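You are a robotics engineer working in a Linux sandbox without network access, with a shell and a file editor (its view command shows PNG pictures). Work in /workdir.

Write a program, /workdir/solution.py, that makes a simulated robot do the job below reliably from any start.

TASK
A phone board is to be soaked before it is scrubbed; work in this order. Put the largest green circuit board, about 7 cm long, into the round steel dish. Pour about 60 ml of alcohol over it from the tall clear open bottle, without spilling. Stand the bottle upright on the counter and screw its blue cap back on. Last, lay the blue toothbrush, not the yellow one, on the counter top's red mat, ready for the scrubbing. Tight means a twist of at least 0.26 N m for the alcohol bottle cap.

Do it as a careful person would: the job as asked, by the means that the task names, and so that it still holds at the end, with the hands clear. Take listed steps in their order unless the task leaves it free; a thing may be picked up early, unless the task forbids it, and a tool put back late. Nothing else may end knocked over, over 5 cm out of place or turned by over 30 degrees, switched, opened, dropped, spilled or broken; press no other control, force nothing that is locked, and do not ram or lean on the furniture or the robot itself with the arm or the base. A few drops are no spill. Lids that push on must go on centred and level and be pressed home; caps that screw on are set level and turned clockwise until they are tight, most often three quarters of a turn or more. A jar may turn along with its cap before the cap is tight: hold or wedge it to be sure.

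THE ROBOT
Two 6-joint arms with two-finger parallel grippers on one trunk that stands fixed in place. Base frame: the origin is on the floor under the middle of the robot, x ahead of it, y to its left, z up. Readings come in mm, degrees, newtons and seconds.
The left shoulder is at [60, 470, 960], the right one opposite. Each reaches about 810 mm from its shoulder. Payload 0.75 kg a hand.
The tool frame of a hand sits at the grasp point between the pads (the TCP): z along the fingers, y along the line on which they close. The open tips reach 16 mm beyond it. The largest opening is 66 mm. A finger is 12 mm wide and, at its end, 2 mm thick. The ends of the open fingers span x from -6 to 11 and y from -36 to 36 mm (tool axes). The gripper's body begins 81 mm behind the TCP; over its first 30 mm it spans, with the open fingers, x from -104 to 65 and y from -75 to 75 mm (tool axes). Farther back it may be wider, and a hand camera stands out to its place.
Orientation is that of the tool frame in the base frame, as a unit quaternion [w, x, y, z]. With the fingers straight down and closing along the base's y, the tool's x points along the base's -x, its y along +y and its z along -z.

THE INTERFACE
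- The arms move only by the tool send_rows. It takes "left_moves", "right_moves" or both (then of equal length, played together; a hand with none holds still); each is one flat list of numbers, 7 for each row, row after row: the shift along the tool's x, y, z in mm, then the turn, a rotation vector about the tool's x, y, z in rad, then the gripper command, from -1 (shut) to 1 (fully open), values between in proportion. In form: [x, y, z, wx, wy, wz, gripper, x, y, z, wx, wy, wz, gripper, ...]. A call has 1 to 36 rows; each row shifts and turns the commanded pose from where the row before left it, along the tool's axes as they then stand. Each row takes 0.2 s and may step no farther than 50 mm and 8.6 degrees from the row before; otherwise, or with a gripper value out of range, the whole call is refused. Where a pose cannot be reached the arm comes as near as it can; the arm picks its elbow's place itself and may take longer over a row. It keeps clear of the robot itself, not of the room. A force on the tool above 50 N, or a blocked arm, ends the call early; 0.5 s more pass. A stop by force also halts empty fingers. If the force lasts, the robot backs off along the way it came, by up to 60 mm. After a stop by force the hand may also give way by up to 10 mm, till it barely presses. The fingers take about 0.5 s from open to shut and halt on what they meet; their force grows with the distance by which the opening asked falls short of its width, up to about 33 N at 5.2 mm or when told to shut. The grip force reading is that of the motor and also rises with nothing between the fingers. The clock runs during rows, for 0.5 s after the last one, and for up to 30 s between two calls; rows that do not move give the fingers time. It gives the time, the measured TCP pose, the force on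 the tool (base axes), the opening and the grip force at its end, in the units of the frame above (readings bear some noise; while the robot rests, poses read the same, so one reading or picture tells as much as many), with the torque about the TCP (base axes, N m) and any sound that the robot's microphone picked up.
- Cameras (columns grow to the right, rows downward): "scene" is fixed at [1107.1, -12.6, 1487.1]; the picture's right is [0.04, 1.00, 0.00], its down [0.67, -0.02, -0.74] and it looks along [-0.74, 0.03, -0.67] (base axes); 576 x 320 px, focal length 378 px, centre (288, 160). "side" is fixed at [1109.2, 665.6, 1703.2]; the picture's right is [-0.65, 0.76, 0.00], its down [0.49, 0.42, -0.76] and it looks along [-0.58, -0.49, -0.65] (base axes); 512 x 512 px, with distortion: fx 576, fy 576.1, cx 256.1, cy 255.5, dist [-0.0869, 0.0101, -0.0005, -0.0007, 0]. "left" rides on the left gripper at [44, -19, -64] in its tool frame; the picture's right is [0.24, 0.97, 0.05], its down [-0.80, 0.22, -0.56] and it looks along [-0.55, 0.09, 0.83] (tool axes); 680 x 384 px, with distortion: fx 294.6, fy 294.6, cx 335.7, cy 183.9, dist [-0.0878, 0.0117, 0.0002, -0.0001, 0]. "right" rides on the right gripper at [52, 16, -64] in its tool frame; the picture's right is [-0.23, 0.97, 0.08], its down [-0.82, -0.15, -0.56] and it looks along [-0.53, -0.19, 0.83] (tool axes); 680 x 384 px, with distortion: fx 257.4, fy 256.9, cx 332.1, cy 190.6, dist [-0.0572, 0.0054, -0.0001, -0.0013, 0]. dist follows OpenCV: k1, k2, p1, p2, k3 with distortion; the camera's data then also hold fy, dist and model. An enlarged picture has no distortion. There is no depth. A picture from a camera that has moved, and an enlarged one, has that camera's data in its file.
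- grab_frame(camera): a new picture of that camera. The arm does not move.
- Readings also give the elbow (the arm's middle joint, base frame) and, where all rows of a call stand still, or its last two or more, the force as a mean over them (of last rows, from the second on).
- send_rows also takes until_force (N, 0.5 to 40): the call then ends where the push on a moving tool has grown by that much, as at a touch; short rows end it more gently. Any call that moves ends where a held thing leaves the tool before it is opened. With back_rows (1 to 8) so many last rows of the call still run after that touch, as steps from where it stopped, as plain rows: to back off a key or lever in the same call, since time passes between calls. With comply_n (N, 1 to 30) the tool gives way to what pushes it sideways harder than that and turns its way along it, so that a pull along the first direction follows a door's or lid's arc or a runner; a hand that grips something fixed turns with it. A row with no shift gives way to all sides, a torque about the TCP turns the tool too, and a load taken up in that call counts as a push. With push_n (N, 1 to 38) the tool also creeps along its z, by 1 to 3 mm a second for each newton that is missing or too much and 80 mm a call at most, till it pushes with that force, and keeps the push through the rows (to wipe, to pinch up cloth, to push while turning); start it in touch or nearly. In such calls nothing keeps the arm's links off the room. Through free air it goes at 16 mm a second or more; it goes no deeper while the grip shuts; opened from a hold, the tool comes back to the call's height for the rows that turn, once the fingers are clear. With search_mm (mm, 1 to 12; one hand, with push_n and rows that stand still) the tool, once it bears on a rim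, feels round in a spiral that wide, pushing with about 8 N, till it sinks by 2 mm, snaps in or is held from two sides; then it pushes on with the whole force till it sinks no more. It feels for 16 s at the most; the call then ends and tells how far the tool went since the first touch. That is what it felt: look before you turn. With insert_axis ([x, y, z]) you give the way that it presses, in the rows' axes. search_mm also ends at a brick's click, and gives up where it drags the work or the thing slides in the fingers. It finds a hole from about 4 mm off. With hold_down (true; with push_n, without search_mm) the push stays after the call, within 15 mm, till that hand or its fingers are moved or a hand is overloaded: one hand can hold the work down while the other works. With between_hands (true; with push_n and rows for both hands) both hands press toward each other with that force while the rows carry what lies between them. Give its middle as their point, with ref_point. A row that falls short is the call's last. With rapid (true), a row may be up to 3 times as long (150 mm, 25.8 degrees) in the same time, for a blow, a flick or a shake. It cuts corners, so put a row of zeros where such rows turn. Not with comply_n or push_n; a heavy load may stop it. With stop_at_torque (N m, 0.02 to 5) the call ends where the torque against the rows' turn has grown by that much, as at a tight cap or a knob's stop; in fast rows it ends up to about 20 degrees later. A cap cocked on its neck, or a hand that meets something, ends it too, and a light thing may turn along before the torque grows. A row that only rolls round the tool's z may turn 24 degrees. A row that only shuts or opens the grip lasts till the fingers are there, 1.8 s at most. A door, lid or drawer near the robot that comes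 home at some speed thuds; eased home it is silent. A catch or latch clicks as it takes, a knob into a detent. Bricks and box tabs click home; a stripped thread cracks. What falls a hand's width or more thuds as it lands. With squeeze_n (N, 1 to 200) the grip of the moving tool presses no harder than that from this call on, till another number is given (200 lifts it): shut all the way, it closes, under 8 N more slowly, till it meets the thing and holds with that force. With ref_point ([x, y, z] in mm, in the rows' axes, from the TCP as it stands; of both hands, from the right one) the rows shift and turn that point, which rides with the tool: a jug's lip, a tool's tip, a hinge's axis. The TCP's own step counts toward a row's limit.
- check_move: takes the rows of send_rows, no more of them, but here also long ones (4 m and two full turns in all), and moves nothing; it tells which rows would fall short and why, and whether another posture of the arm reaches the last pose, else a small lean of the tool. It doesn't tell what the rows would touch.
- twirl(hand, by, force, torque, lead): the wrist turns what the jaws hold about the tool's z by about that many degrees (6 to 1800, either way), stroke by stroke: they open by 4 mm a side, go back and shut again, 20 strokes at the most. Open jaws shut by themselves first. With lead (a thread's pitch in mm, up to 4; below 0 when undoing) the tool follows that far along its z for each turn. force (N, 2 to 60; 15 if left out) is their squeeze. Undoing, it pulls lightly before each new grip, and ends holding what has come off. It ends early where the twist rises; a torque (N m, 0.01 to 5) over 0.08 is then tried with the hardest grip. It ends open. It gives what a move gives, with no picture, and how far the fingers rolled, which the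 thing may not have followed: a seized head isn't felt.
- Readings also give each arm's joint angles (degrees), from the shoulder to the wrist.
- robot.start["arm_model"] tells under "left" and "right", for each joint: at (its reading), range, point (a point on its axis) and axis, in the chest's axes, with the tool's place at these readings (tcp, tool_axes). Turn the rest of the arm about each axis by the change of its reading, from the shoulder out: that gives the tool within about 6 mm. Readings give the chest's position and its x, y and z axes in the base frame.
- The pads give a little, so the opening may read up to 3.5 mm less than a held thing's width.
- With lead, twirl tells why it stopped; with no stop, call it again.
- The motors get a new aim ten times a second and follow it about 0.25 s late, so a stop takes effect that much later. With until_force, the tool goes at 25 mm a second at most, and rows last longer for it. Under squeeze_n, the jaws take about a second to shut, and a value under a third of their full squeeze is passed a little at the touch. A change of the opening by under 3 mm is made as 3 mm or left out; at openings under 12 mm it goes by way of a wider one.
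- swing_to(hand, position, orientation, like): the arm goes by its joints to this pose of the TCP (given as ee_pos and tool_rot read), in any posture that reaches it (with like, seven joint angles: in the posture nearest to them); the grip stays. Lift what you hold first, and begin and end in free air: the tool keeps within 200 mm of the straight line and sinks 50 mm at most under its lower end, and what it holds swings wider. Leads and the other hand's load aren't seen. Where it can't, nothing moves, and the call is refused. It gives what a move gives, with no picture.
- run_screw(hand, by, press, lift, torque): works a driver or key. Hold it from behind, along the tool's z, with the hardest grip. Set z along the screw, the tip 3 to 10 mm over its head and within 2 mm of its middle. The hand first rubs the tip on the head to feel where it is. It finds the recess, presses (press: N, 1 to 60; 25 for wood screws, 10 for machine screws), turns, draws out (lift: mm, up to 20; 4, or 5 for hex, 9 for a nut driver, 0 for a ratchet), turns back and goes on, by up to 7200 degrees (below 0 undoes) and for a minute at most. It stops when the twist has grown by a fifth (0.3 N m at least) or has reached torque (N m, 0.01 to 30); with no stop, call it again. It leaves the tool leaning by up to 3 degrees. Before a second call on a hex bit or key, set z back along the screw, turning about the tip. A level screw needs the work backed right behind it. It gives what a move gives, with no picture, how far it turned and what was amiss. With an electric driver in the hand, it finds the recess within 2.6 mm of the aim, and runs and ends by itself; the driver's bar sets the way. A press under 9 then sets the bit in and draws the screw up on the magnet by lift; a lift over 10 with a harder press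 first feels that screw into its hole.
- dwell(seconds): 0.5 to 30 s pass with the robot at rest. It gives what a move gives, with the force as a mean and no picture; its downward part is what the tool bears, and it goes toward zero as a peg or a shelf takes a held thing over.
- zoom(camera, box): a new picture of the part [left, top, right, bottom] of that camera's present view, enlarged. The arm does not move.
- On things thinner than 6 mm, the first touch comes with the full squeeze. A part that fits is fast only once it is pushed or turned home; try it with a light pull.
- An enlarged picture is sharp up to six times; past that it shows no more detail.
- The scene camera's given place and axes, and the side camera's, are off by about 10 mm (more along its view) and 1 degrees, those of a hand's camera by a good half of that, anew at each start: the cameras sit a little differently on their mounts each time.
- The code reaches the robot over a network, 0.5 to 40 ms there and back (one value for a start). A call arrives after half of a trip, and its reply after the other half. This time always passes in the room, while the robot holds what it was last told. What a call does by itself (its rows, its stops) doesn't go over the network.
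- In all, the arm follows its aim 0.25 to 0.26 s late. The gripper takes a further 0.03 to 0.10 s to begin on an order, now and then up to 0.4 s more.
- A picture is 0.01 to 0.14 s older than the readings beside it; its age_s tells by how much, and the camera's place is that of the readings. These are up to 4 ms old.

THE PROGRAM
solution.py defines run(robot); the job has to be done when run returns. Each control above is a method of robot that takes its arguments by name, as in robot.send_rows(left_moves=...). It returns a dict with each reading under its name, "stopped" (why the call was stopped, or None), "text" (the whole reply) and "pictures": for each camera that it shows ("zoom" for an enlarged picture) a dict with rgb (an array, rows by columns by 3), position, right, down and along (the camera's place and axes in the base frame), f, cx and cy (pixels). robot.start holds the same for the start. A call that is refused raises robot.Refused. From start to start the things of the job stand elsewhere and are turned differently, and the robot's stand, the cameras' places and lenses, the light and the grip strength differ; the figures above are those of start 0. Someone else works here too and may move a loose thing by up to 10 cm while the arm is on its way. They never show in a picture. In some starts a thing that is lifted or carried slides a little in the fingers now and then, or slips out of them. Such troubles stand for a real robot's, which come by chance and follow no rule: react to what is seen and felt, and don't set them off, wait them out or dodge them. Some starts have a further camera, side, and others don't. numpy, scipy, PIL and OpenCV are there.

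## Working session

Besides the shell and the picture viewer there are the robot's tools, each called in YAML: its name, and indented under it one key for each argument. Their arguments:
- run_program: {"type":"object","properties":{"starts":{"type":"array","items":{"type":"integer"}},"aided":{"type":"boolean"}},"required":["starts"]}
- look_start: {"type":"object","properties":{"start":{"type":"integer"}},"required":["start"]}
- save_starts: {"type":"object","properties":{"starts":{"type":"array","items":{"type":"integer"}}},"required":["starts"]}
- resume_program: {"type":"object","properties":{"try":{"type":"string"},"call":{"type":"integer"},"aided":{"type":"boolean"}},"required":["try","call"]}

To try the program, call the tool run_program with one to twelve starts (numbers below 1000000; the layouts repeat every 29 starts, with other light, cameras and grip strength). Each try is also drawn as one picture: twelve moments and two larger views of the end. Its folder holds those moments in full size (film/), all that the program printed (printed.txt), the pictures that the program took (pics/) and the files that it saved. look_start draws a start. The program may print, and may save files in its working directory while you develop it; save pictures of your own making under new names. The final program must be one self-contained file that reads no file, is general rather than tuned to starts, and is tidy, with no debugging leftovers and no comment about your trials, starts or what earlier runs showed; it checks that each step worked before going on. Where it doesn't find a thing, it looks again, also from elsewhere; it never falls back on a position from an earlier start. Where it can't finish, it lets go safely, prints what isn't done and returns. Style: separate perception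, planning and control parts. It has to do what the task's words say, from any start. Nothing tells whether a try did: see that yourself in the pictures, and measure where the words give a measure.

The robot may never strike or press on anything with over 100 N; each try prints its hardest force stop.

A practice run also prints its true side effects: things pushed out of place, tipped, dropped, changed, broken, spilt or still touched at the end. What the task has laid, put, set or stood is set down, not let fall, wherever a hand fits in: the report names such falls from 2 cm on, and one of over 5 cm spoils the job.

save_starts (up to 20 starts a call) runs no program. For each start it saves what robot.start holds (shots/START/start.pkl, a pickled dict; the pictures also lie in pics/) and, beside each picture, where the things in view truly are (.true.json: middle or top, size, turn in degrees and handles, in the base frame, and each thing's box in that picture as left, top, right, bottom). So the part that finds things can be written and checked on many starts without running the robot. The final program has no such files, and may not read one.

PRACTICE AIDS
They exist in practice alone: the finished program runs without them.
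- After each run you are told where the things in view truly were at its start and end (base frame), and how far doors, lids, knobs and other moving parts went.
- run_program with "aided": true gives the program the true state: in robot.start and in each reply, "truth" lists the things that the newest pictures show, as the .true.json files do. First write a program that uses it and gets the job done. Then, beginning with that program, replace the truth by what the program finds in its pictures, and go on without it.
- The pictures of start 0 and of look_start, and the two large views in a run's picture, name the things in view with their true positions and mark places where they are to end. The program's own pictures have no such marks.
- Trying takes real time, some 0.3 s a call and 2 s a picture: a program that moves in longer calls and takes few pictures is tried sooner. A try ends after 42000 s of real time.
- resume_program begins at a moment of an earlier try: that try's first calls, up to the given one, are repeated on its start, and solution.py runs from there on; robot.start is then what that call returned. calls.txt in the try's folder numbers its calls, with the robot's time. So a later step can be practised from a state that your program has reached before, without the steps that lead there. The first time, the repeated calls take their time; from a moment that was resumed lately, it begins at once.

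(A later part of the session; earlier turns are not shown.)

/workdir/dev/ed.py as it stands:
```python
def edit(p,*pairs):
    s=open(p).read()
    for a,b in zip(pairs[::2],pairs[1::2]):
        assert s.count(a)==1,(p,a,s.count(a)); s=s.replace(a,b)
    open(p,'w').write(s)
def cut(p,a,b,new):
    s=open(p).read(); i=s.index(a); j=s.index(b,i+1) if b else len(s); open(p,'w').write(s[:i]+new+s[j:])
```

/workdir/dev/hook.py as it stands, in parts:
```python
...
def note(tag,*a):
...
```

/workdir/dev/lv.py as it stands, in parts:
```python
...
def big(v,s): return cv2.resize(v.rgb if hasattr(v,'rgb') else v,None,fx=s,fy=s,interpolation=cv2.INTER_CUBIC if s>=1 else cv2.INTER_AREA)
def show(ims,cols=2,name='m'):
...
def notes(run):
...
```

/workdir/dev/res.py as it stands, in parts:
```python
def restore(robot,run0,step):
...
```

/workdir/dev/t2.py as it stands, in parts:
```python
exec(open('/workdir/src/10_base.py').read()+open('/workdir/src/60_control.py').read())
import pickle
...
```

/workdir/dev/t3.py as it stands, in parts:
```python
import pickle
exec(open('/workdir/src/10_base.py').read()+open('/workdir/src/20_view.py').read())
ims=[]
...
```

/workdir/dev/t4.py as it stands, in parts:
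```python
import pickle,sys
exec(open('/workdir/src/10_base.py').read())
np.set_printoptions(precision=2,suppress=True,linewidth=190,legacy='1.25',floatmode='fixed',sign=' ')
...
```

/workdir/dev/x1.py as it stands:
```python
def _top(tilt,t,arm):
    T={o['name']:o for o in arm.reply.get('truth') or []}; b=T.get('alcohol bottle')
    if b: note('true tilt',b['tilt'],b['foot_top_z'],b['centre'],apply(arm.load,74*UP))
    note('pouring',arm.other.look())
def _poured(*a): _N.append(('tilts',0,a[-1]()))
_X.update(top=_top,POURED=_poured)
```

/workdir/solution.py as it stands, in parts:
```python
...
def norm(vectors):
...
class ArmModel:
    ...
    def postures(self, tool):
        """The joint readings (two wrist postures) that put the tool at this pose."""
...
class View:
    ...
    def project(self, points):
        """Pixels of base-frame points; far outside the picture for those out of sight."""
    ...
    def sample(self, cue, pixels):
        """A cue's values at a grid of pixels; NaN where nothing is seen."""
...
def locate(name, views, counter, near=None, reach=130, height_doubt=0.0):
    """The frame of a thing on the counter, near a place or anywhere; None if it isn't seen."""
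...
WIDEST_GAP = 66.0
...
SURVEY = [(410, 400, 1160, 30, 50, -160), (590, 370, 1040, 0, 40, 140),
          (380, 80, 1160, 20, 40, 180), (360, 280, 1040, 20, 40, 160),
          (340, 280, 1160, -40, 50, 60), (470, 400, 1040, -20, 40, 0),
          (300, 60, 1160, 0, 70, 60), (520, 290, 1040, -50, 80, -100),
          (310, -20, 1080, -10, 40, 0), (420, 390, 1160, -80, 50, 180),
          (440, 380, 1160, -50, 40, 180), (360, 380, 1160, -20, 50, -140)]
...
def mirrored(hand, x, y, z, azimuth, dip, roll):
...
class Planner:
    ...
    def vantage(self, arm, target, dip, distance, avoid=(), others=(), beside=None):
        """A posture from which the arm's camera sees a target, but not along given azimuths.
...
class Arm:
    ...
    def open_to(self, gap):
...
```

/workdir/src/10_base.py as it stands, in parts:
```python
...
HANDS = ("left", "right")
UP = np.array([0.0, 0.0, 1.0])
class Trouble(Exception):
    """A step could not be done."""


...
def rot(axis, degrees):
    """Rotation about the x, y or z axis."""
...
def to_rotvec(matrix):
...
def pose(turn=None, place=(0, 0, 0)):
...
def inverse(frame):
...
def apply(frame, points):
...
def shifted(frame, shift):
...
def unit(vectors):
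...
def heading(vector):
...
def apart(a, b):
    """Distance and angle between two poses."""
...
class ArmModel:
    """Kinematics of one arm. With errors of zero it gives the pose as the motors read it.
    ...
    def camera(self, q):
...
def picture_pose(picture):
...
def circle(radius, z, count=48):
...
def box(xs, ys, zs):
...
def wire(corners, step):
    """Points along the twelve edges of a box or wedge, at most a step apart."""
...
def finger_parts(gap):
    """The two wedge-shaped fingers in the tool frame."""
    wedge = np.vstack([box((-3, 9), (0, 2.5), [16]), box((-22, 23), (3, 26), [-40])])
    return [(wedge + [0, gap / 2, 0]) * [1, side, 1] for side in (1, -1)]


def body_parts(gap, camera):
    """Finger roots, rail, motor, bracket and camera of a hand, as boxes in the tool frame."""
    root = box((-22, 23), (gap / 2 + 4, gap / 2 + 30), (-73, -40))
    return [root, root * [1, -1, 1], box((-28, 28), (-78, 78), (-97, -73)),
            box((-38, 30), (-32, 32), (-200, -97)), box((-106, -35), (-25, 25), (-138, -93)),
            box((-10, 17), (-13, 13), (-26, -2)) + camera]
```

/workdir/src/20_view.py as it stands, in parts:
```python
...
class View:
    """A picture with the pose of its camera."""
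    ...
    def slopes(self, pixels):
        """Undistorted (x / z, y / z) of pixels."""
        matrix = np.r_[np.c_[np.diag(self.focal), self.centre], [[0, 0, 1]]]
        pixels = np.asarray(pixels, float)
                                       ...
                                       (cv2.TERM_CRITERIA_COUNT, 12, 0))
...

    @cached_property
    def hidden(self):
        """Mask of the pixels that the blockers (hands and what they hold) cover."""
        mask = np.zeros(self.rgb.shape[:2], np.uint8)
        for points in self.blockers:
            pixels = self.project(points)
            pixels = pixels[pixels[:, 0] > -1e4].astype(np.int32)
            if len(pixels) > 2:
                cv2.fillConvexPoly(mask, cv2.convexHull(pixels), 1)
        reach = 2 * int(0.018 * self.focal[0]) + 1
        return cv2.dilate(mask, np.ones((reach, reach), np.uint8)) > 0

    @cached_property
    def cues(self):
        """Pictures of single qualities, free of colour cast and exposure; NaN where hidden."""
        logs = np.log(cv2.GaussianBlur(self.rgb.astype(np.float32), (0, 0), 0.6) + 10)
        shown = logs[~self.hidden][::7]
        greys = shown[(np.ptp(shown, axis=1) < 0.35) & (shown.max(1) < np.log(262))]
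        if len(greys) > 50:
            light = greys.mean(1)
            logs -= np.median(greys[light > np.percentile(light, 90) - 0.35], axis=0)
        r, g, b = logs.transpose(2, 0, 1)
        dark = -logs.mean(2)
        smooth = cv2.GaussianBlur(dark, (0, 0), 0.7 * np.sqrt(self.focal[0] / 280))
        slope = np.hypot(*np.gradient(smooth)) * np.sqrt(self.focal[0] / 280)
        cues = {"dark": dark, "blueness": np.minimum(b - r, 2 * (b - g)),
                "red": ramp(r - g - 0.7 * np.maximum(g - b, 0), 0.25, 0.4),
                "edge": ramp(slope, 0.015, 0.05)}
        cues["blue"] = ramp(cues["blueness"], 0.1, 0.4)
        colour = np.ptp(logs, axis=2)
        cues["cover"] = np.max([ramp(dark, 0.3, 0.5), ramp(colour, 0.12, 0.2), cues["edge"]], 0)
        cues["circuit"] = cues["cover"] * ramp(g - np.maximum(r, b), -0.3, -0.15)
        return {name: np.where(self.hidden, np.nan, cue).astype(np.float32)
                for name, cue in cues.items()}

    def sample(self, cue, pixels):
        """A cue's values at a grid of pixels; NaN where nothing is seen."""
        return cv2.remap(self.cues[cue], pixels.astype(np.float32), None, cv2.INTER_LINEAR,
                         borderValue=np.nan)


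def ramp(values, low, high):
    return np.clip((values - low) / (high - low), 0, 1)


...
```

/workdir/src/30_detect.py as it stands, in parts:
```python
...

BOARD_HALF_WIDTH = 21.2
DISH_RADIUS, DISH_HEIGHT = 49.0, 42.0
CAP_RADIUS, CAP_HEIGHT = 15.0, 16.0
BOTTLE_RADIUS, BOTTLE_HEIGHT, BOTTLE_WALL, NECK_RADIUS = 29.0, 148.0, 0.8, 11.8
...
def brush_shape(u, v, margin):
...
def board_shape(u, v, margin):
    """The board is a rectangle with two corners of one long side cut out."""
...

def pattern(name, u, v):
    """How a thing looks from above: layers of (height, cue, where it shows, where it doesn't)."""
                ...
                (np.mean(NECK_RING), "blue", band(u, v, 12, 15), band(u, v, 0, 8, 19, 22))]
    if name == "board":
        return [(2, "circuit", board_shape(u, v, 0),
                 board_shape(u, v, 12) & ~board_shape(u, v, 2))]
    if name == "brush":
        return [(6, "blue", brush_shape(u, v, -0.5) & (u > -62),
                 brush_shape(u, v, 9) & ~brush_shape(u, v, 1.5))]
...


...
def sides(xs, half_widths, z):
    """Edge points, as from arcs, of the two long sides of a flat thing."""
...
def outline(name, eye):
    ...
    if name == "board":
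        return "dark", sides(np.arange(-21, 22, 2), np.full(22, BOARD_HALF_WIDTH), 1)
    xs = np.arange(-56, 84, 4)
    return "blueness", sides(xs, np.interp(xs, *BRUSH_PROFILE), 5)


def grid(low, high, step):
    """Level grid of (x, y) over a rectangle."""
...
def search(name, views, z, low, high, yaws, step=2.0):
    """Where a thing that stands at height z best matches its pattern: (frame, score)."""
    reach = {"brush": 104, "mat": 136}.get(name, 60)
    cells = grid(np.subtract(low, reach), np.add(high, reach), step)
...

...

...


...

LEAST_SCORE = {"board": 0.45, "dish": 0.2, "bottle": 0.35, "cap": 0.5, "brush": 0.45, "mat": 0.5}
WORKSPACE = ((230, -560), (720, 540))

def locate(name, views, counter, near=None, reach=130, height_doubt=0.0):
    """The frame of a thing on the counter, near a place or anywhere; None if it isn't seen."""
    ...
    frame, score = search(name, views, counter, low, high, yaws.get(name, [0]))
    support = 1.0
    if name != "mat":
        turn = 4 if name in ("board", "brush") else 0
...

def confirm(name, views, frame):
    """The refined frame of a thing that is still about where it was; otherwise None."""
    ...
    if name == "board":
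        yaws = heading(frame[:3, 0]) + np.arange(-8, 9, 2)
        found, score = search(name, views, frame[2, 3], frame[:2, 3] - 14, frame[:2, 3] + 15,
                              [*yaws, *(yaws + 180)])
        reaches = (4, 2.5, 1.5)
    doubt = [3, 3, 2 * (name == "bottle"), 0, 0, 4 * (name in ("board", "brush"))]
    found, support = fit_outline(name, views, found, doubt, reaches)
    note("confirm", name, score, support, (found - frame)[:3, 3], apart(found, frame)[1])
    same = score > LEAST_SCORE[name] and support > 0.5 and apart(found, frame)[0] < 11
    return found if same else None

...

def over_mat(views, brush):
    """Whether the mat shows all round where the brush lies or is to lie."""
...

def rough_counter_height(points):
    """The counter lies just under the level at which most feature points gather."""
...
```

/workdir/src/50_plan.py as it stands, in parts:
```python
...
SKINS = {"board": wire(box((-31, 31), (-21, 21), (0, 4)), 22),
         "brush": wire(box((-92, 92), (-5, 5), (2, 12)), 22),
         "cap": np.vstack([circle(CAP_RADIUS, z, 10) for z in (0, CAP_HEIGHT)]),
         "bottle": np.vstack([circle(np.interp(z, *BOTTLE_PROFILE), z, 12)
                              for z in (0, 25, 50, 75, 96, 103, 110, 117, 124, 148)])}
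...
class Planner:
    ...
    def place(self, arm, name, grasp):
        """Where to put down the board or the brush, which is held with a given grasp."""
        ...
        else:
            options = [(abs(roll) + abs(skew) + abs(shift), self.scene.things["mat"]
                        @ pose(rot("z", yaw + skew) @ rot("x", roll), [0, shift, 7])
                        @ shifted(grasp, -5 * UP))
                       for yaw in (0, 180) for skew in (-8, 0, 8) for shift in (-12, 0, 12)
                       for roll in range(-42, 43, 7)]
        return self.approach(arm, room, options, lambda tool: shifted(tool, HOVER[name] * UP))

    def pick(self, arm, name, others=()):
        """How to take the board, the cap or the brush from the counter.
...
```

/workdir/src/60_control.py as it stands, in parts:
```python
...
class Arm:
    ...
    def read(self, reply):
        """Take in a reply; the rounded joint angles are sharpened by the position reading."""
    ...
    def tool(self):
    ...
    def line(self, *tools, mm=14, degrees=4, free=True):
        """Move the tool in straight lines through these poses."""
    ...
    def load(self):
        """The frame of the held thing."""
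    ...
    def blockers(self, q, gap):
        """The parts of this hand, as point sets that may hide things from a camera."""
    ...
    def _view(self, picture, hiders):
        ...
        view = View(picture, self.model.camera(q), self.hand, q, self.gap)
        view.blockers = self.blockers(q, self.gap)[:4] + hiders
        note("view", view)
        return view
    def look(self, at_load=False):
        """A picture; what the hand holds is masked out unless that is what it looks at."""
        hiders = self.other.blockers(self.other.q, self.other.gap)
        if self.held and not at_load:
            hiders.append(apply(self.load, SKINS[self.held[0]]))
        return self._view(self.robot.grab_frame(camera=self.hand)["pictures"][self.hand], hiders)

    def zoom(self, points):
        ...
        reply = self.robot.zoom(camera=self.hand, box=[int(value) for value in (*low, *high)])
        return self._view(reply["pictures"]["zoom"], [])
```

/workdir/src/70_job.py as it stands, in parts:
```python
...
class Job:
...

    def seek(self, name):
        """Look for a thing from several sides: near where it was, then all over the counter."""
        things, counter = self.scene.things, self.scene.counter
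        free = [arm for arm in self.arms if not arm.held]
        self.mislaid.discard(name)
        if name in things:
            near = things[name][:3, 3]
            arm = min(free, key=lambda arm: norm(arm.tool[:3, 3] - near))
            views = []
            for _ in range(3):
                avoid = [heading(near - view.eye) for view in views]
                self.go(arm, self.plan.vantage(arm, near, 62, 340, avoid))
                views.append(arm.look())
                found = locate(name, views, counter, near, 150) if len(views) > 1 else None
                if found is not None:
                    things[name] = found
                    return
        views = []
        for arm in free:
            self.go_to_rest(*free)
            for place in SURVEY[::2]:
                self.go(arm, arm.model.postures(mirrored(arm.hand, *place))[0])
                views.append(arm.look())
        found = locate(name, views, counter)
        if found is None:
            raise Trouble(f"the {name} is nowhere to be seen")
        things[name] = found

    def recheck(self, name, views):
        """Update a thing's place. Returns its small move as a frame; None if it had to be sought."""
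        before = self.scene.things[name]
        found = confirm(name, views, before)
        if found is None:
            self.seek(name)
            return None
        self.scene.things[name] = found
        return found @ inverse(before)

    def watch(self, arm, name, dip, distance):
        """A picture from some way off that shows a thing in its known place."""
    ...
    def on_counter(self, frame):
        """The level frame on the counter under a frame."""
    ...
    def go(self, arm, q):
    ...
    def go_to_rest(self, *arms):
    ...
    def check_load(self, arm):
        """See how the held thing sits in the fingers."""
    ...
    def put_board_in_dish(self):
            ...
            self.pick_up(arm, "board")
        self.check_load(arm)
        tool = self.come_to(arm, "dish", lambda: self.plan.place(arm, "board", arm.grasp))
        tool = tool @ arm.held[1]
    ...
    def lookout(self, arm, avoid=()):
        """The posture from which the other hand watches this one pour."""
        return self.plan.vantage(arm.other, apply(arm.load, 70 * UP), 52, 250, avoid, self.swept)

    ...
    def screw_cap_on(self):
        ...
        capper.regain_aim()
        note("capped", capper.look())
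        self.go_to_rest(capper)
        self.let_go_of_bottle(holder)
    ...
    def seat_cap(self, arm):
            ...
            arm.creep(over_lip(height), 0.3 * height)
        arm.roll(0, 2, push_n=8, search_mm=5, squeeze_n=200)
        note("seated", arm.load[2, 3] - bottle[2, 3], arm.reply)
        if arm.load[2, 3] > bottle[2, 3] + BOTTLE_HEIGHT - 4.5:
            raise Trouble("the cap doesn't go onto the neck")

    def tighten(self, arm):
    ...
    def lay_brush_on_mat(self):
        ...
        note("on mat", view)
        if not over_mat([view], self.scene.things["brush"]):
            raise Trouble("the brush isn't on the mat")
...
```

View /workdir/tmp/m.png

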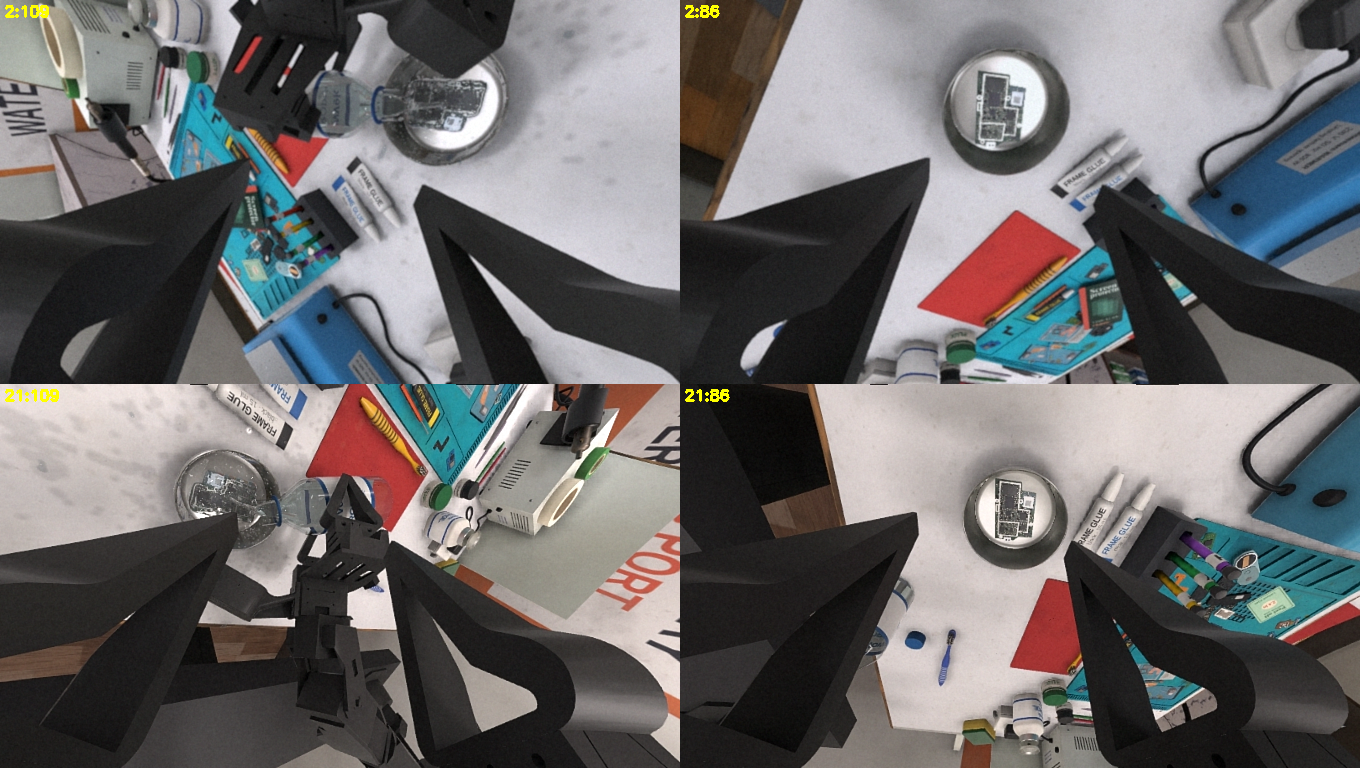

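```bash
cd /workdir && export OMP_NUM_THREADS=1 && cat > tmp/a.py <<'E'
exec(open('/workdir/dev/lv.py').read())
N,V=notes('023_start21'); N2,V2=notes('023_start2')
S=[n for n in N if n[0]=='sent' and 141<n[1]<149]
for n in S: print(n[1],'aim-goal',n[3]-n[5],'q-goal',n[4]-n[5],n[6][:3])
v=V[150]; im=np.clip(v.rgb*1.5,0,255).astype(np.uint8); im[v.hidden]//=2
show([big(V[109].rgb[20:200,120:400],2.1),im,V2[200].rgb,V[203].rgb,V[169].rgb,V[113].rgb],2)
E
python tmp/a.py
```

```text
142 aim-goal [ 0.15 -0.16 -0.   -0.22 -0.16  0.19] q-goal [-0.17  0.05 -0.13  0.22  0.51 -0.12] [1.   1.   0.56]
143 aim-goal [-0.15 -0.18  0.15  0.23 -0.44 -0.19] q-goal [-0.09  0.   -0.21  0.11  0.15 -0.22] [-1.  1.  1.]
144 aim-goal [-0.1  -0.19  0.27  0.17 -0.52 -0.07] q-goal [-0.13 -0.07 -0.18  0.39  0.03 -0.22] [-1.  1.  1.]
145 aim-goal [ 0.28 -2.34 -0.31 -0.51 -0.23  0.44] q-goal [ 0.02  0.2   0.01 -0.32 -0.07  0.38] [ 1. -1. -1.]
146 aim-goal [-0.03 -0.15  0.36 -0.05 -0.51  0.05] q-goal [ 0.06  0.14 -0.07 -0.11 -0.17  0.18] [-1.  1.  1.]
147 aim-goal [-0.03 -0.15  0.36 -0.05 -0.51  0.05] q-goal [ 0.2   0.34  0.02  0.31 -0.17 -0.02] [-1.  1.  1.]
148 aim-goal [ 0.22 -2.39 -0.33  0.05 -0.07 -0.04] q-goal [ 0.1   0.03  0.25  0.03 -0.21  0.26] [ 1. -1. -1.]
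```

View /workdir/tmp/m.png

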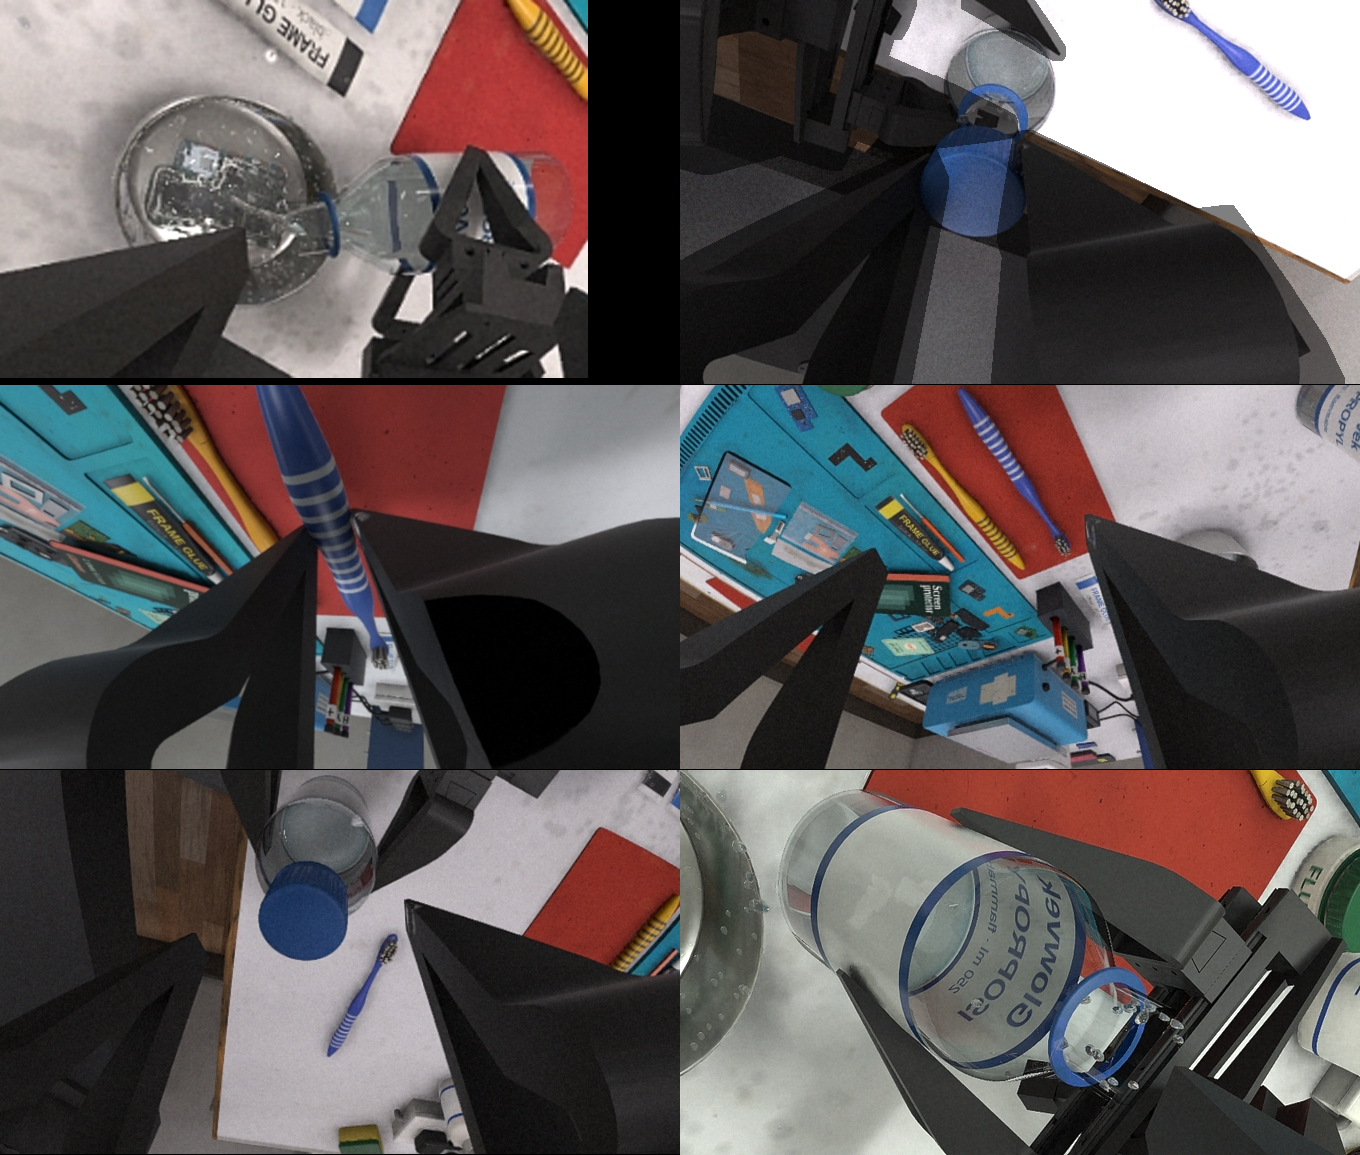

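```bash
cd /workdir && export OMP_NUM_THREADS=1 && python - <<'E'
exec(open('/workdir/dev/ed.py').read())
edit('/workdir/src/10_base.py','box((-22, 23), (3, 26), [-40])','box((-22, 22), (5, 26), [-40])','box((-22, 23), (gap / 2 + 4, gap / 2 + 30), (-73, -40))','box((-22, 22), (gap / 2 + 5, gap / 2 + 30), (-73, -40))',
'''    """A step could not be done."""
''','''    """A step went wrong and may be tried again."""


class DeadEnd(Exception):
    """A step can't be done."""
''')
edit('/workdir/src/60_control.py','''        view.blockers = self.blockers(q, self.gap)[:4] + hiders
''','''        view.blockers = hiders
''','''        hiders = self.other.blockers(self.other.q, self.other.gap)
        if self.held and not at_load:
            hiders.append(apply(self.load, SKINS[self.held[0]]))
''','''        hiders = self.blockers(self.q, self.gap)[:4]
        if at_load:
            hiders = hiders[int(self.model.mount[1, 3] < 0)::2]
        else:
            hiders += self.other.blockers(self.other.q, self.other.gap)
            hiders += [apply(self.load, SKINS[self.held[0]])] if self.held else []
''','reply["pictures"]["zoom"], [])','reply["pictures"]["zoom"], self.blockers(self.q, self.gap)[:4])')
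cut('/workdir/src/30_detect.py','def over_mat','def rough_counter','''def mat_share(view, brush):
    """How much of the ground in sight round the brush's frame is the mat; NaN if too little shows."""
    cells = grid([-102, -22], [103, 23], 2)
    around = cells[~brush_shape(*np.moveaxis(cells, -1, 0), 9)]
    red = view.sample("red", view.project(apply(brush, np.insert(around, 2, 0, axis=1)))[None])
    note("red", np.nansum(red) / max(np.isfinite(red).sum(), 1), np.isfinite(red).sum())
    return np.nanmean(red) if np.isfinite(red).sum() > 80 else np.nan


''')
edit('/workdir/src/50_plan.py','''            options = [(abs(roll) + abs(skew) + abs(shift), self.scene.things["mat"]
                        @ pose(rot("z", yaw + skew) @ rot("x", roll), [0, shift, 7])
                        @ shifted(grasp, -5 * UP))
                       for yaw in (0, 180) for skew in (-8, 0, 8) for shift in (-12, 0, 12)
                       for roll in range(-42, 43, 7)]
''','''            mat = self.scene.things["mat"]
            front = -np.sign(mat[0, 1])
            options = [(abs(roll) + abs(skew) + abs(shift - 6), mat
                        @ pose(rot("z", yaw + skew) @ rot("x", roll), [0, front * shift, 7])
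                        @ shifted(grasp, -5 * UP))
                       for yaw in (0, 180) for roll in range(-49, 50, 7)
                       for shift, skew in ((6, 0), (6, 10), (6, -10), (18, 0), (18, 6), (18, -6), (28, 0))]
''')
edit('/workdir/src/70_job.py','52, 250, avoid, self.swept)','''52, 250, avoid, self.swept,
                                 apply(self.scene.things["dish"], DISH_HEIGHT * UP))''',
'''        self.check_load(arm)
        if not over_mat([arm.look()], self.on_counter(choice.tool @ arm.held[1])):''','''        if mat_share(arm.look(), self.on_counter(choice.tool @ arm.held[1])) < 0.6:''',
'if not over_mat([view], self.scene.things["brush"]):','if not mat_share(view, self.scene.things["brush"]) > 0.85:',
'''        note("capped", capper.look())
''','''        view = capper.look(at_load=True)
        note("capped", view)
        confirm("cap", [view], shifted(self.scene.things["bottle"], 136 * UP))
''',
'''        arm.roll(0, 2, push_n=8, search_mm=5, squeeze_n=200)
        note("seated", arm.load[2, 3] - bottle[2, 3], arm.reply)
        if arm.load[2, 3] > bottle[2, 3] + BOTTLE_HEIGHT - 4.5:
            raise Trouble("the cap doesn't go onto the neck")
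''','''        for rows, feel in ((6, {"push_n": 6}), (2, {"push_n": 8, "search_mm": 5})):
            arm.roll(0, rows, squeeze_n=200, **feel)
            note("seated", arm.load[2, 3] - bottle[2, 3], (arm.load - bottle)[:2, 3])
            if arm.load[2, 3] < bottle[2, 3] + BOTTLE_HEIGHT - 5.5:
                return
        raise Trouble("the cap doesn't go onto the neck")
''')
E
cat > tmp/a.py <<'E'
exec(open('/workdir/dev/lv.py').read()); exec(open('/workdir/src/70_job.py').read()); _pk=pickle; exec(open('/workdir/dev/res.py').read())
_S=2
class R: pass
job=restore(R(),'023','lay_brush_on_mat'); a=job.right
import time; t=time.time(); c=job.plan.pick(a,'brush'); print(c.cost,c.q,time.time()-t); g=inverse(job.scene.things['brush'])@c.tool; p=job.plan.place(a,'brush',g); print(p.cost,p.q,job.scene.things['mat'][:3,3],heading(job.scene.things['mat'][:3,0]),to_rotvec((inverse(job.scene.things['mat'])@p.tool@inverse(g))[:3,:3]))
job.scene.things['mat']=pose(rot('z',96),[610,-66,776.4]); p=job.plan.place(a,'brush',g); print(p.cost,p.q)
E
python tmp/a.py; cat src/*.py dev/hook.py dev/x1.py > solution.py
```

```text
40.45045780446772 [ -5.38  12.84 117.88  19.75  40.52 -94.96] 0.799644947052002
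10.137120135089617 [ 30.56  60.14  36.81   8.06  64.48 -73.01] [612.   -66.   776.39] 96.00000000000001 [ -0.    10.99 179.66]
8.810944748915347 [ 30.66  59.42  38.23   8.07  63.78 -73.01]
```

```bash
cd /workdir && python - <<'E'
exec(open('/workdir/dev/ed.py').read())
cut('/workdir/src/70_job.py','    def seek','    def recheck','''    def seek(self, name):
        """Look for a thing from several sides: near where it was, then all over the counter."""
        free = [arm for arm in self.arms if not arm.held]
        for arm in free:
            arm.open_to(WIDEST_GAP)
        found = self.seek_near(name, free) if name in self.scene.things else None
        if found is None:
            views = []
            for arm in free:
                self.go_to_rest(*free)
                for place in SURVEY[::2]:
                    self.go(arm, arm.model.postures(mirrored(arm.hand, *place))[0])
                    views.append(arm.look())
            found = locate(name, views, self.scene.counter)
        if found is None:
            raise Trouble(f"the {name} is nowhere to be seen")
        self.scene.things[name] = found
        self.mislaid.discard(name)
        self.go_to_rest(*free)

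    def seek_near(self, name, arms):
        near, views = self.scene.things[name][:3, 3], []
        arm = min(arms, key=lambda arm: norm(arm.tool[:3, 3] - near))
        for _ in range(3):
            avoid = [heading(near - view.eye) for view in views]
            self.go(arm, self.plan.vantage(arm, near, 62, 340, avoid))
            views.append(arm.look())
            found = locate(name, views, self.scene.counter, near, 150) if views[1:] else None
            if found is not None:
                return found
        return None

''')
E
cat src/*.py dev/hook.py dev/x1.py > solution.py
```

```text
(no output)
```

run_program:
  starts: [6,9,10,11,13,15,16,18,7,8,12,25]
  aided: true

```text
start 6: the simulator could not run this start; take another

start 9: the simulator could not run this start; take another

start 10: the simulator could not run this start; take another

start 11: the simulator could not run this start; take another

start 13: the simulator could not run this start; take another

start 15: the simulator could not run this start; take another

start 16: the simulator could not run this start; take another

start 18: the simulator could not run this start; take another

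start 7: the simulator could not run this start; take another

start 8: the simulator could not run this start; take another

start 12: the simulator could not run this start; take another

start 25: the simulator could not run this start; take another
```

```bash
cd /workdir; ls runs | tail -14; ls runs/024* 2>/dev/null | head -20; df -h /workdir | tail -1; du -sh runs; free -m
```

```text
023_start2
023_start21
024_start10
024_start11
024_start12
024_start13
024_start15
024_start16
024_start18
024_start25
024_start6
024_start7
024_start8
024_start9
runs/024_start10:
notes.txt
pics
printed.txt
solution.py
state_put_board_in_dish.pkl

runs/024_start11:
notes.txt
pics
printed.txt
solution.py
state_put_board_in_dish.pkl

runs/024_start12:
notes.txt
pics
printed.txt
solution.py
state_put_board_in_dish.pkl
/dev/vda        252G  3.1G   79G   4% /
1.5G	runs
               total        used        free      shared  buff/cache   available
Mem:            3984         291        3770          13          93        3692
Swap:              0           0           0
```

```bash
cd /workdir && for d in runs/024*; do echo $d $(ls $d/pics | wc -l) $(stat -c %y $d/notes.txt | cut -c12-19) $(tail -1 $d/notes.txt | cut -c1-80) "|" $(tail -2 $d/printed.txt | cut -c1-150); done; dmesg 2>/dev/null | tail -5; uptime
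```

```text
runs/024_start10 56 20:27:58 52 92.0 step put_board_in_dish |
runs/024_start11 56 20:27:49 52 90.8 step put_board_in_dish |
runs/024_start12 58 19:56:07 56 113.5 confirm board 0.60 0.86 [-0.2 -1.9 0. ] 0.36 |
runs/024_start13 56 20:27:31 52 91.0 step put_board_in_dish |
runs/024_start15 56 20:27:56 52 90.8 step put_board_in_dish |
runs/024_start16 56 20:27:54 52 91.3 step put_board_in_dish |
runs/024_start18 56 20:27:42 52 91.1 step put_board_in_dish |
runs/024_start25 56 20:27:56 52 92.2 step put_board_in_dish |
runs/024_start6 62 19:56:01 59 116.6 confirm board -0.06 0.00 [ -6. -10. 0.] 8.00 |
runs/024_start7 56 19:56:02 52 91.1 step put_board_in_dish |
runs/024_start8 56 20:27:37 52 91.7 step put_board_in_dish |
runs/024_start9 60 19:56:06 60 125.6 confirm board 0.50 0.37 [-0.7 -3.8 0. ] 175.39 |
 20:31:23 up  5:09,  0 users,  load average: 0.65, 14.58, 22.28
```

```bash
cd /workdir && export OMP_NUM_THREADS=1 && python - <<'E'
exec(open('/workdir/dev/ed.py').read())
cut('/workdir/src/20_view.py','''    @cached_property
    def cues''','def ramp','''    @cached_property
    def white(self):
        """The log colour of the light greys in the picture."""
        shown = np.log(self.rgb[~self.hidden][::7] + 10.0)
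        greys = shown[(np.ptp(shown, axis=1) < 0.35) & (shown.max(1) < np.log(262))]
        greys = greys if len(greys) > 50 else np.full((1, 3), np.log(200))
        light = greys.mean(1)
        return np.median(greys[light > np.percentile(light, 90) - 0.35], axis=0)

    def sample(self, cue, pixels):
        """A cue's values at a grid of pixels; NaN where nothing is seen."""
        return cv2.remap(cue_picture(self, cue), pixels.astype(np.float32), None, cv2.INTER_LINEAR,
                         borderValue=np.nan)


@lru_cache(maxsize=26)
def cue_picture(view, cue):
    """A picture of one quality, free of colour cast and exposure; NaN where hidden."""
    logs = np.log(cv2.GaussianBlur(view.rgb.astype(np.float32), (0, 0), 0.6) + 10)
    r, g, b = cv2.split(logs - view.white.astype(np.float32))
    dark, scale = -(r + g + b) / 3, float(np.sqrt(view.focal[0] / 280))

    def edge():
        slope = np.hypot(*np.gradient(cv2.GaussianBlur(dark, (0, 0), 0.7 * scale)))
        return ramp(slope * scale, 0.015, 0.05)

    def cover():
        return np.max([ramp(dark, 0.3, 0.5), ramp(np.ptp([r, g, b], axis=0), 0.12, 0.2), edge()], 0)

    picture = {"dark": lambda: dark, "edge": edge, "cover": cover,
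               "blueness": lambda: np.minimum(b - r, 2 * (b - g)),
               "blue": lambda: ramp(np.minimum(b - r, 2 * (b - g)), 0.1, 0.4),
               "red": lambda: ramp(r - g - 0.7 * np.maximum(g - b, 0), 0.25, 0.4),
               "circuit": lambda: cover() * ramp(g - np.maximum(r, b), -0.3, -0.15)}[cue]()
    return np.where(view.hidden, np.float32("nan"), picture)


''')
E
python dev/mem.py | tail -4; ls runs/024_start9/pics | tail -5; ls runs/024_start12/pics | tail -2;  ls runs/024_start6/pics | tail -6; python - <<'E'
import json
for s in (9,12): print([o for o in json.load(open(f'shots/{s}/pics/000_scene.true.json')) if 'board' in o['name']][:1])
E
```

```text
[ 398.31 -236.01  772.05]
mat 250 298 15.4
[ 574.  -118.   771.5]
ground 251 298 15.6
063_right.png
070_left.json
070_left.png
075_left.json
075_left.png
070_left.json
070_left.png
070_left.json
070_left.png
074_left.json
074_left.png
078_left.json
078_left.pngTraceback (most recent call last):
  File "<stdin>", line 2, in <module>
TypeError: string indices must be integers, not 'str'
```

```bash
cd /workdir && python dev/mont.py 2 1 runs/024_start9/pics/07[05]_left.png runs/024_start12/pics/070_left.png runs/024_start6/pics/07[048]_left.png; python - <<'E'
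import json
for s in (9,12):
    d=json.load(open(f'/workdir/shots/{s}/pics/000_scene.true.json')); d=[v for v in d.values() if isinstance(v,list)][0]; print([o for o in d if 'donor' in o['name']][:1])
E
```

```text
[{'name': 'donor board', 'centre': [337.0, 173.0, 783.0], 'size': [68.0, 43.0, 4.0], 'yaw': 160.0, 'tilt': 0, 'foot_top_z': [781.0, 785.0], 'box': [358, 242, 392, 274]}]
[{'name': 'donor board', 'centre': [323.0, 161.0, 790.0], 'size': [68.0, 43.0, 4.0], 'yaw': 72.0, 'tilt': 1, 'foot_top_z': [788.0, 792.0], 'box': [334, 240, 368, 269]}]
```

View /workdir/tmp/m.png

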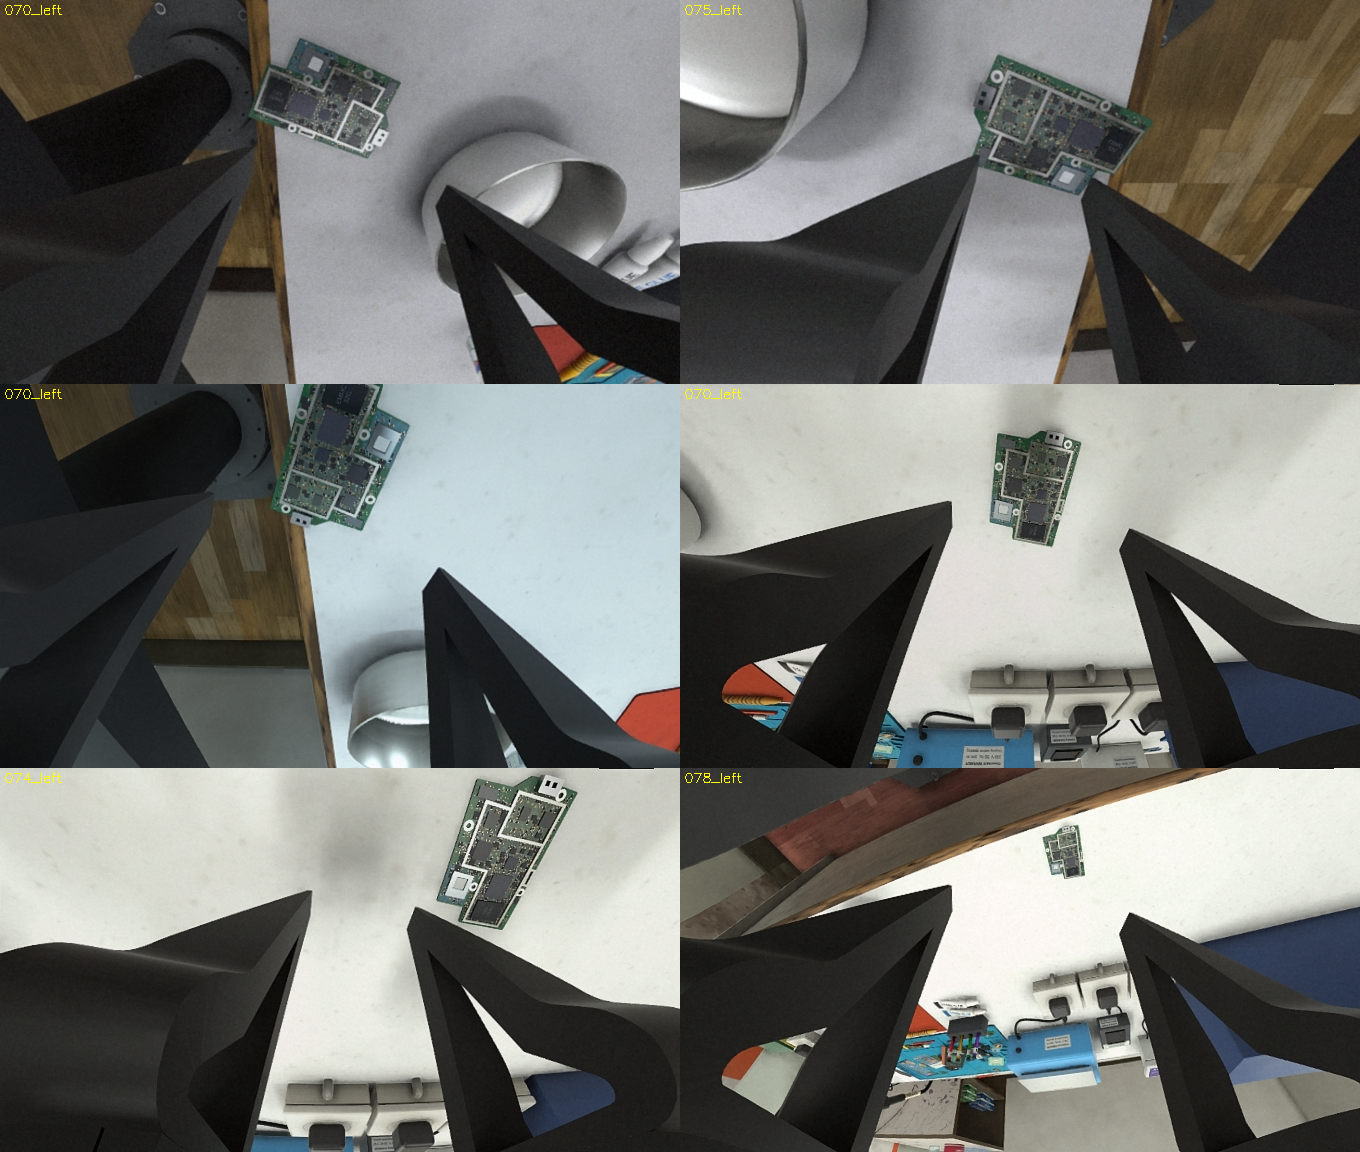

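```bash
cd /workdir && export OMP_NUM_THREADS=1 && cat > tmp/a.py <<'E'
exec(open('/workdir/dev/lv.py').read())
S=12; acc=[]
for run in ('023_start21','023_start2','017_start0','017_start21'):
    N,V=notes(run); F=pickle.load(open(f'runs/{run}/state_put_board_in_dish.pkl','rb'))['scene'][2]['board']
    for n in [n[1] for n in N if n[0]=='confirm' and n[2]=='board'][:2]:
        v=V[n]; F=confirm('board',[v],F)
        u,w=np.meshgrid(np.arange(-40,40,1/S),np.arange(26,-26,-1/S))
        px=v.project(apply(F,np.stack([u,w,0*u+3],-1))).astype(np.float32); im=cv2.remap(v.rgb,px,None,cv2.INTER_CUBIC).astype(float)/np.exp(v.white)*300
        im[~np.isfinite(v.sample('dark',px))]=np.nan; acc.append(im)
im=np.clip(np.nan_to_num(np.nanmean(acc,0)),0,255).astype(np.uint8)
for x in range(-35,40,5):
    cv2.putText(im,str(x),((x+40)*S-10,12),0,.4,(255,0,0))
    for y in range(-25,26,5): cv2.circle(im,((x+40)*S,(26-y)*S),1,(255,0,0),-1); cv2.putText(im,str(y),(2,(26-y)*S+4),0,.4,(255,0,0))
show([im],1)
E
python tmp/a.py 2>&1 | tail -3
```

```text
(no output)
```

View /workdir/tmp/m.png

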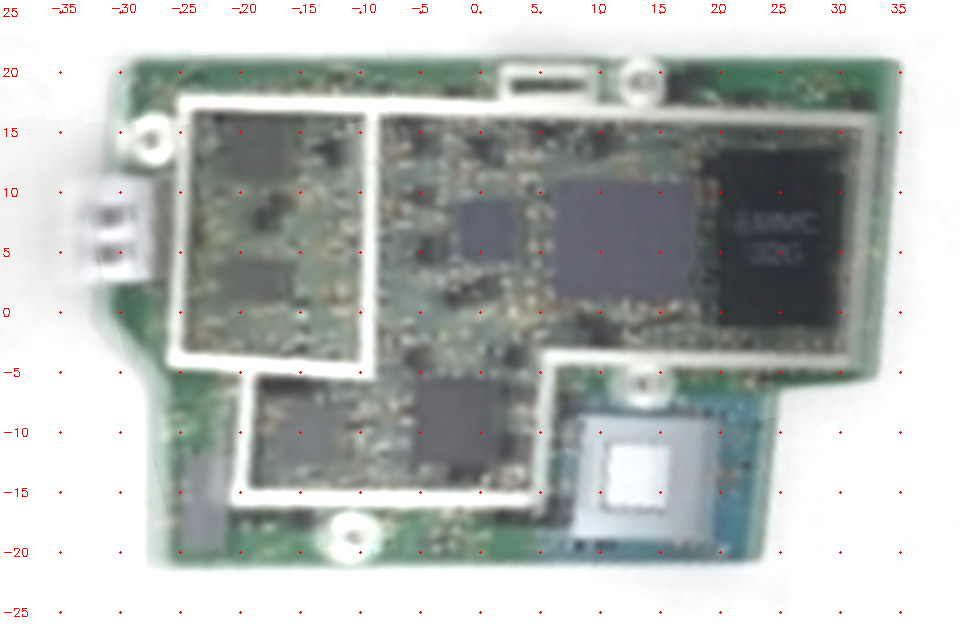

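```bash
cd /workdir && export OMP_NUM_THREADS=1 && grep -c SHIELD src/30_detect.py; python - <<'E'
exec(open('/workdir/dev/ed.py').read())
edit('/workdir/src/30_detect.py','''BOARD_HALF_WIDTH = 21.2
''','''BOARD_HALF_WIDTH, SHIELD_HEIGHT = 21.2, 3.0
# The bright shield frame that stands on the board, as one line.
SHIELD = np.array([(-19.3, -4.5), (-25.3, -3.9), (-24.7, 17.5), (32.3, 15.9), (31.1, -3.9),
                   (5.7, -3.8), (4.8, -15.6), (-20, -15.5), (-19.3, -4.5), (-9.4, -5), (-9, 16.8)])
''','''def pattern(name, u, v):''','''def shield_points(step):
    """Points along the board's shield frame, and its direction at each."""
    shares = [np.arange(step / 2, norm(b - a), step) for a, b in zip(SHIELD, SHIELD[1:])]
    ways = np.repeat(unit(np.diff(SHIELD, axis=0)), [len(s) for s in shares], axis=0)
    starts = np.repeat(SHIELD[:-1], [len(s) for s in shares], axis=0)
    return starts + np.concatenate(shares)[:, None] * ways, ways


def pattern(name, u, v):''','''    if name == "brush":
        return [(6,''','''    if name == "shield":
        aside = cKDTree(shield_points(0.5)[0]).query(np.stack([u, v], -1), distance_upper_bound=4)[0]
        return [(SHIELD_HEIGHT, "dark", (aside > 1.6) & (aside < 3.2) & board_shape(u, v, -1),
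                 aside < 0.7)]
    if name == "brush":
        return [(6,''','''        return "dark", sides(np.arange(-21, 22, 2), np.full(22, BOARD_HALF_WIDTH), 1)
''','''        points, ways = (np.insert(part, 2, z, axis=1)
                        for part, z in zip(shield_points(5), (SHIELD_HEIGHT, 0)))
        frame = [np.stack([points + 0.7 * away, ways, away], 1)
                 for away in (np.cross(UP, ways), np.cross(ways, UP))]
        return "dark", np.vstack([*frame, sides(range(-21, 22, 3), [BOARD_HALF_WIDTH] * 15, 1)])
''','{"brush": 104, "mat": 136}','{"shield": 42, "brush": 104, "mat": 136}',
'''    support = 1.0
    if name != "mat":''','''    if name == "board":
        frame, score = find_shield(views, frame)
    support = 1.0
    if name != "mat":''','''def locate(''','''def find_shield(views, board):
    """The board's frame and its score by the shield frame alone, from a rough place."""
    x, y, z = board[:3, 3]
    return search("shield", views, z, (x - 16, y - 16), (x + 16, y + 16), range(0, 360, 3), 1.0)


def locate(''','''        yaws = heading(frame[:3, 0]) + np.arange(-8, 9, 2)
        found, score = search(name, views, frame[2, 3], frame[:2, 3] - 14, frame[:2, 3] + 15,
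                              [*yaws, *(yaws + 180)])
        reaches = (4, 2.5, 1.5)
''','''        (found, score), reaches = find_shield(views, frame), (2.5, 1.5)
''','''    same = score > LEAST_SCORE[name] and support > 0.5 and apart(found, frame)[0] < 11
    return found if same else None''','''    return found if score > LEAST_SCORE[name] and support > 0.5 else None''','"board": 0.45','"board": 0.15')
cut('/workdir/src/70_job.py','    def recheck','    def watch','''    def recheck(self, name, views):
        """Update a thing's place. Returns its move as a frame, or None if plans have to be redone."""
        before = self.scene.things[name]
        found = confirm(name, views, before)
        if found is None:
            self.seek(name)
            return None
        self.scene.things[name] = found
        return found @ inverse(before) if max(apart(found, before)) < 11 else None

''')
E
cat >> dev/lv.py <<'E'
def picviews(run):
    from PIL import Image
    d=glob.glob(f'/workdir/runs/{run}')[0]; S=pickle.load(open(d+'/state_put_board_in_dish.pkl','rb')); out=[]
    def mk(x): m=ArmModel.__new__(ArmModel); m.__dict__=x; return m
    for f in sorted(glob.glob(d+'/pics/*.png')):
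        h=f[:-4].split('_')[-1]
        if h not in HANDS or '/000_' in f: continue
        p=json.load(open(f[:-3]+'json')); p['rgb']=np.array(Image.open(f).convert('RGB')); a=S['arms'][HANDS.index(h)]; N,M=mk(a['nominal']),mk(a['model'])
        q=N.postures(picture_pose(p)@inverse(N.mount))[0]; v=View(p,M.camera(q),h,q,66); v.blockers=[apply(M.tool(q),wire(x,6)) for x in finger_parts(66)+body_parts(66,0)[:2]]; out.append(v)
    return out,S
E
cat > tmp/a.py <<'E'
exec(open('/workdir/dev/lv.py').read())
def note(t,*a): print('  ',t,*[np.round(x,2) if not isinstance(x,str) else x for x in a],end='')
for s in (6,7,8,9,10,11,12,13,15,16,18,25):
    V,S=picviews(f'024_start{s}'); d=json.load(open(f'/workdir/shots/{s}/pics/000_scene.true.json')); d=[v for v in d.values() if isinstance(v,list)][0]
    print(s,[(o['centre'],o['yaw']) for o in d if 'donor' in o['name']],end=''); F=locate('board',V[:24],S['scene'][0]+1.5,height_doubt=5); locate('board',V[3:9:2],S['scene'][0],F[:3,3])
    for v in V[24:26]: confirm('board',[v],F)
    print()
E
python tmp/a.py
```

```text
0
6 [([338.0, 303.0, 788.0], -3.0)]   locate board 24 0.15 0.43 [335.4  317.   783.48] 178.6Traceback (most recent call last):
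  File "/workdir/tmp/a.py", line 5, in <module>
    print(s,[(o['centre'],o['yaw']) for o in d if 'donor' in o['name']],end=''); F=locate('board',V[:24],S['scene'][0]+1.5,height_doubt=5); locate('board',V[3:9:2],S['scene'][0],F[:3,3])
                                                                                                                                                                                  ~^^^^^^
TypeError: 'NoneType' object is not subscriptable
```

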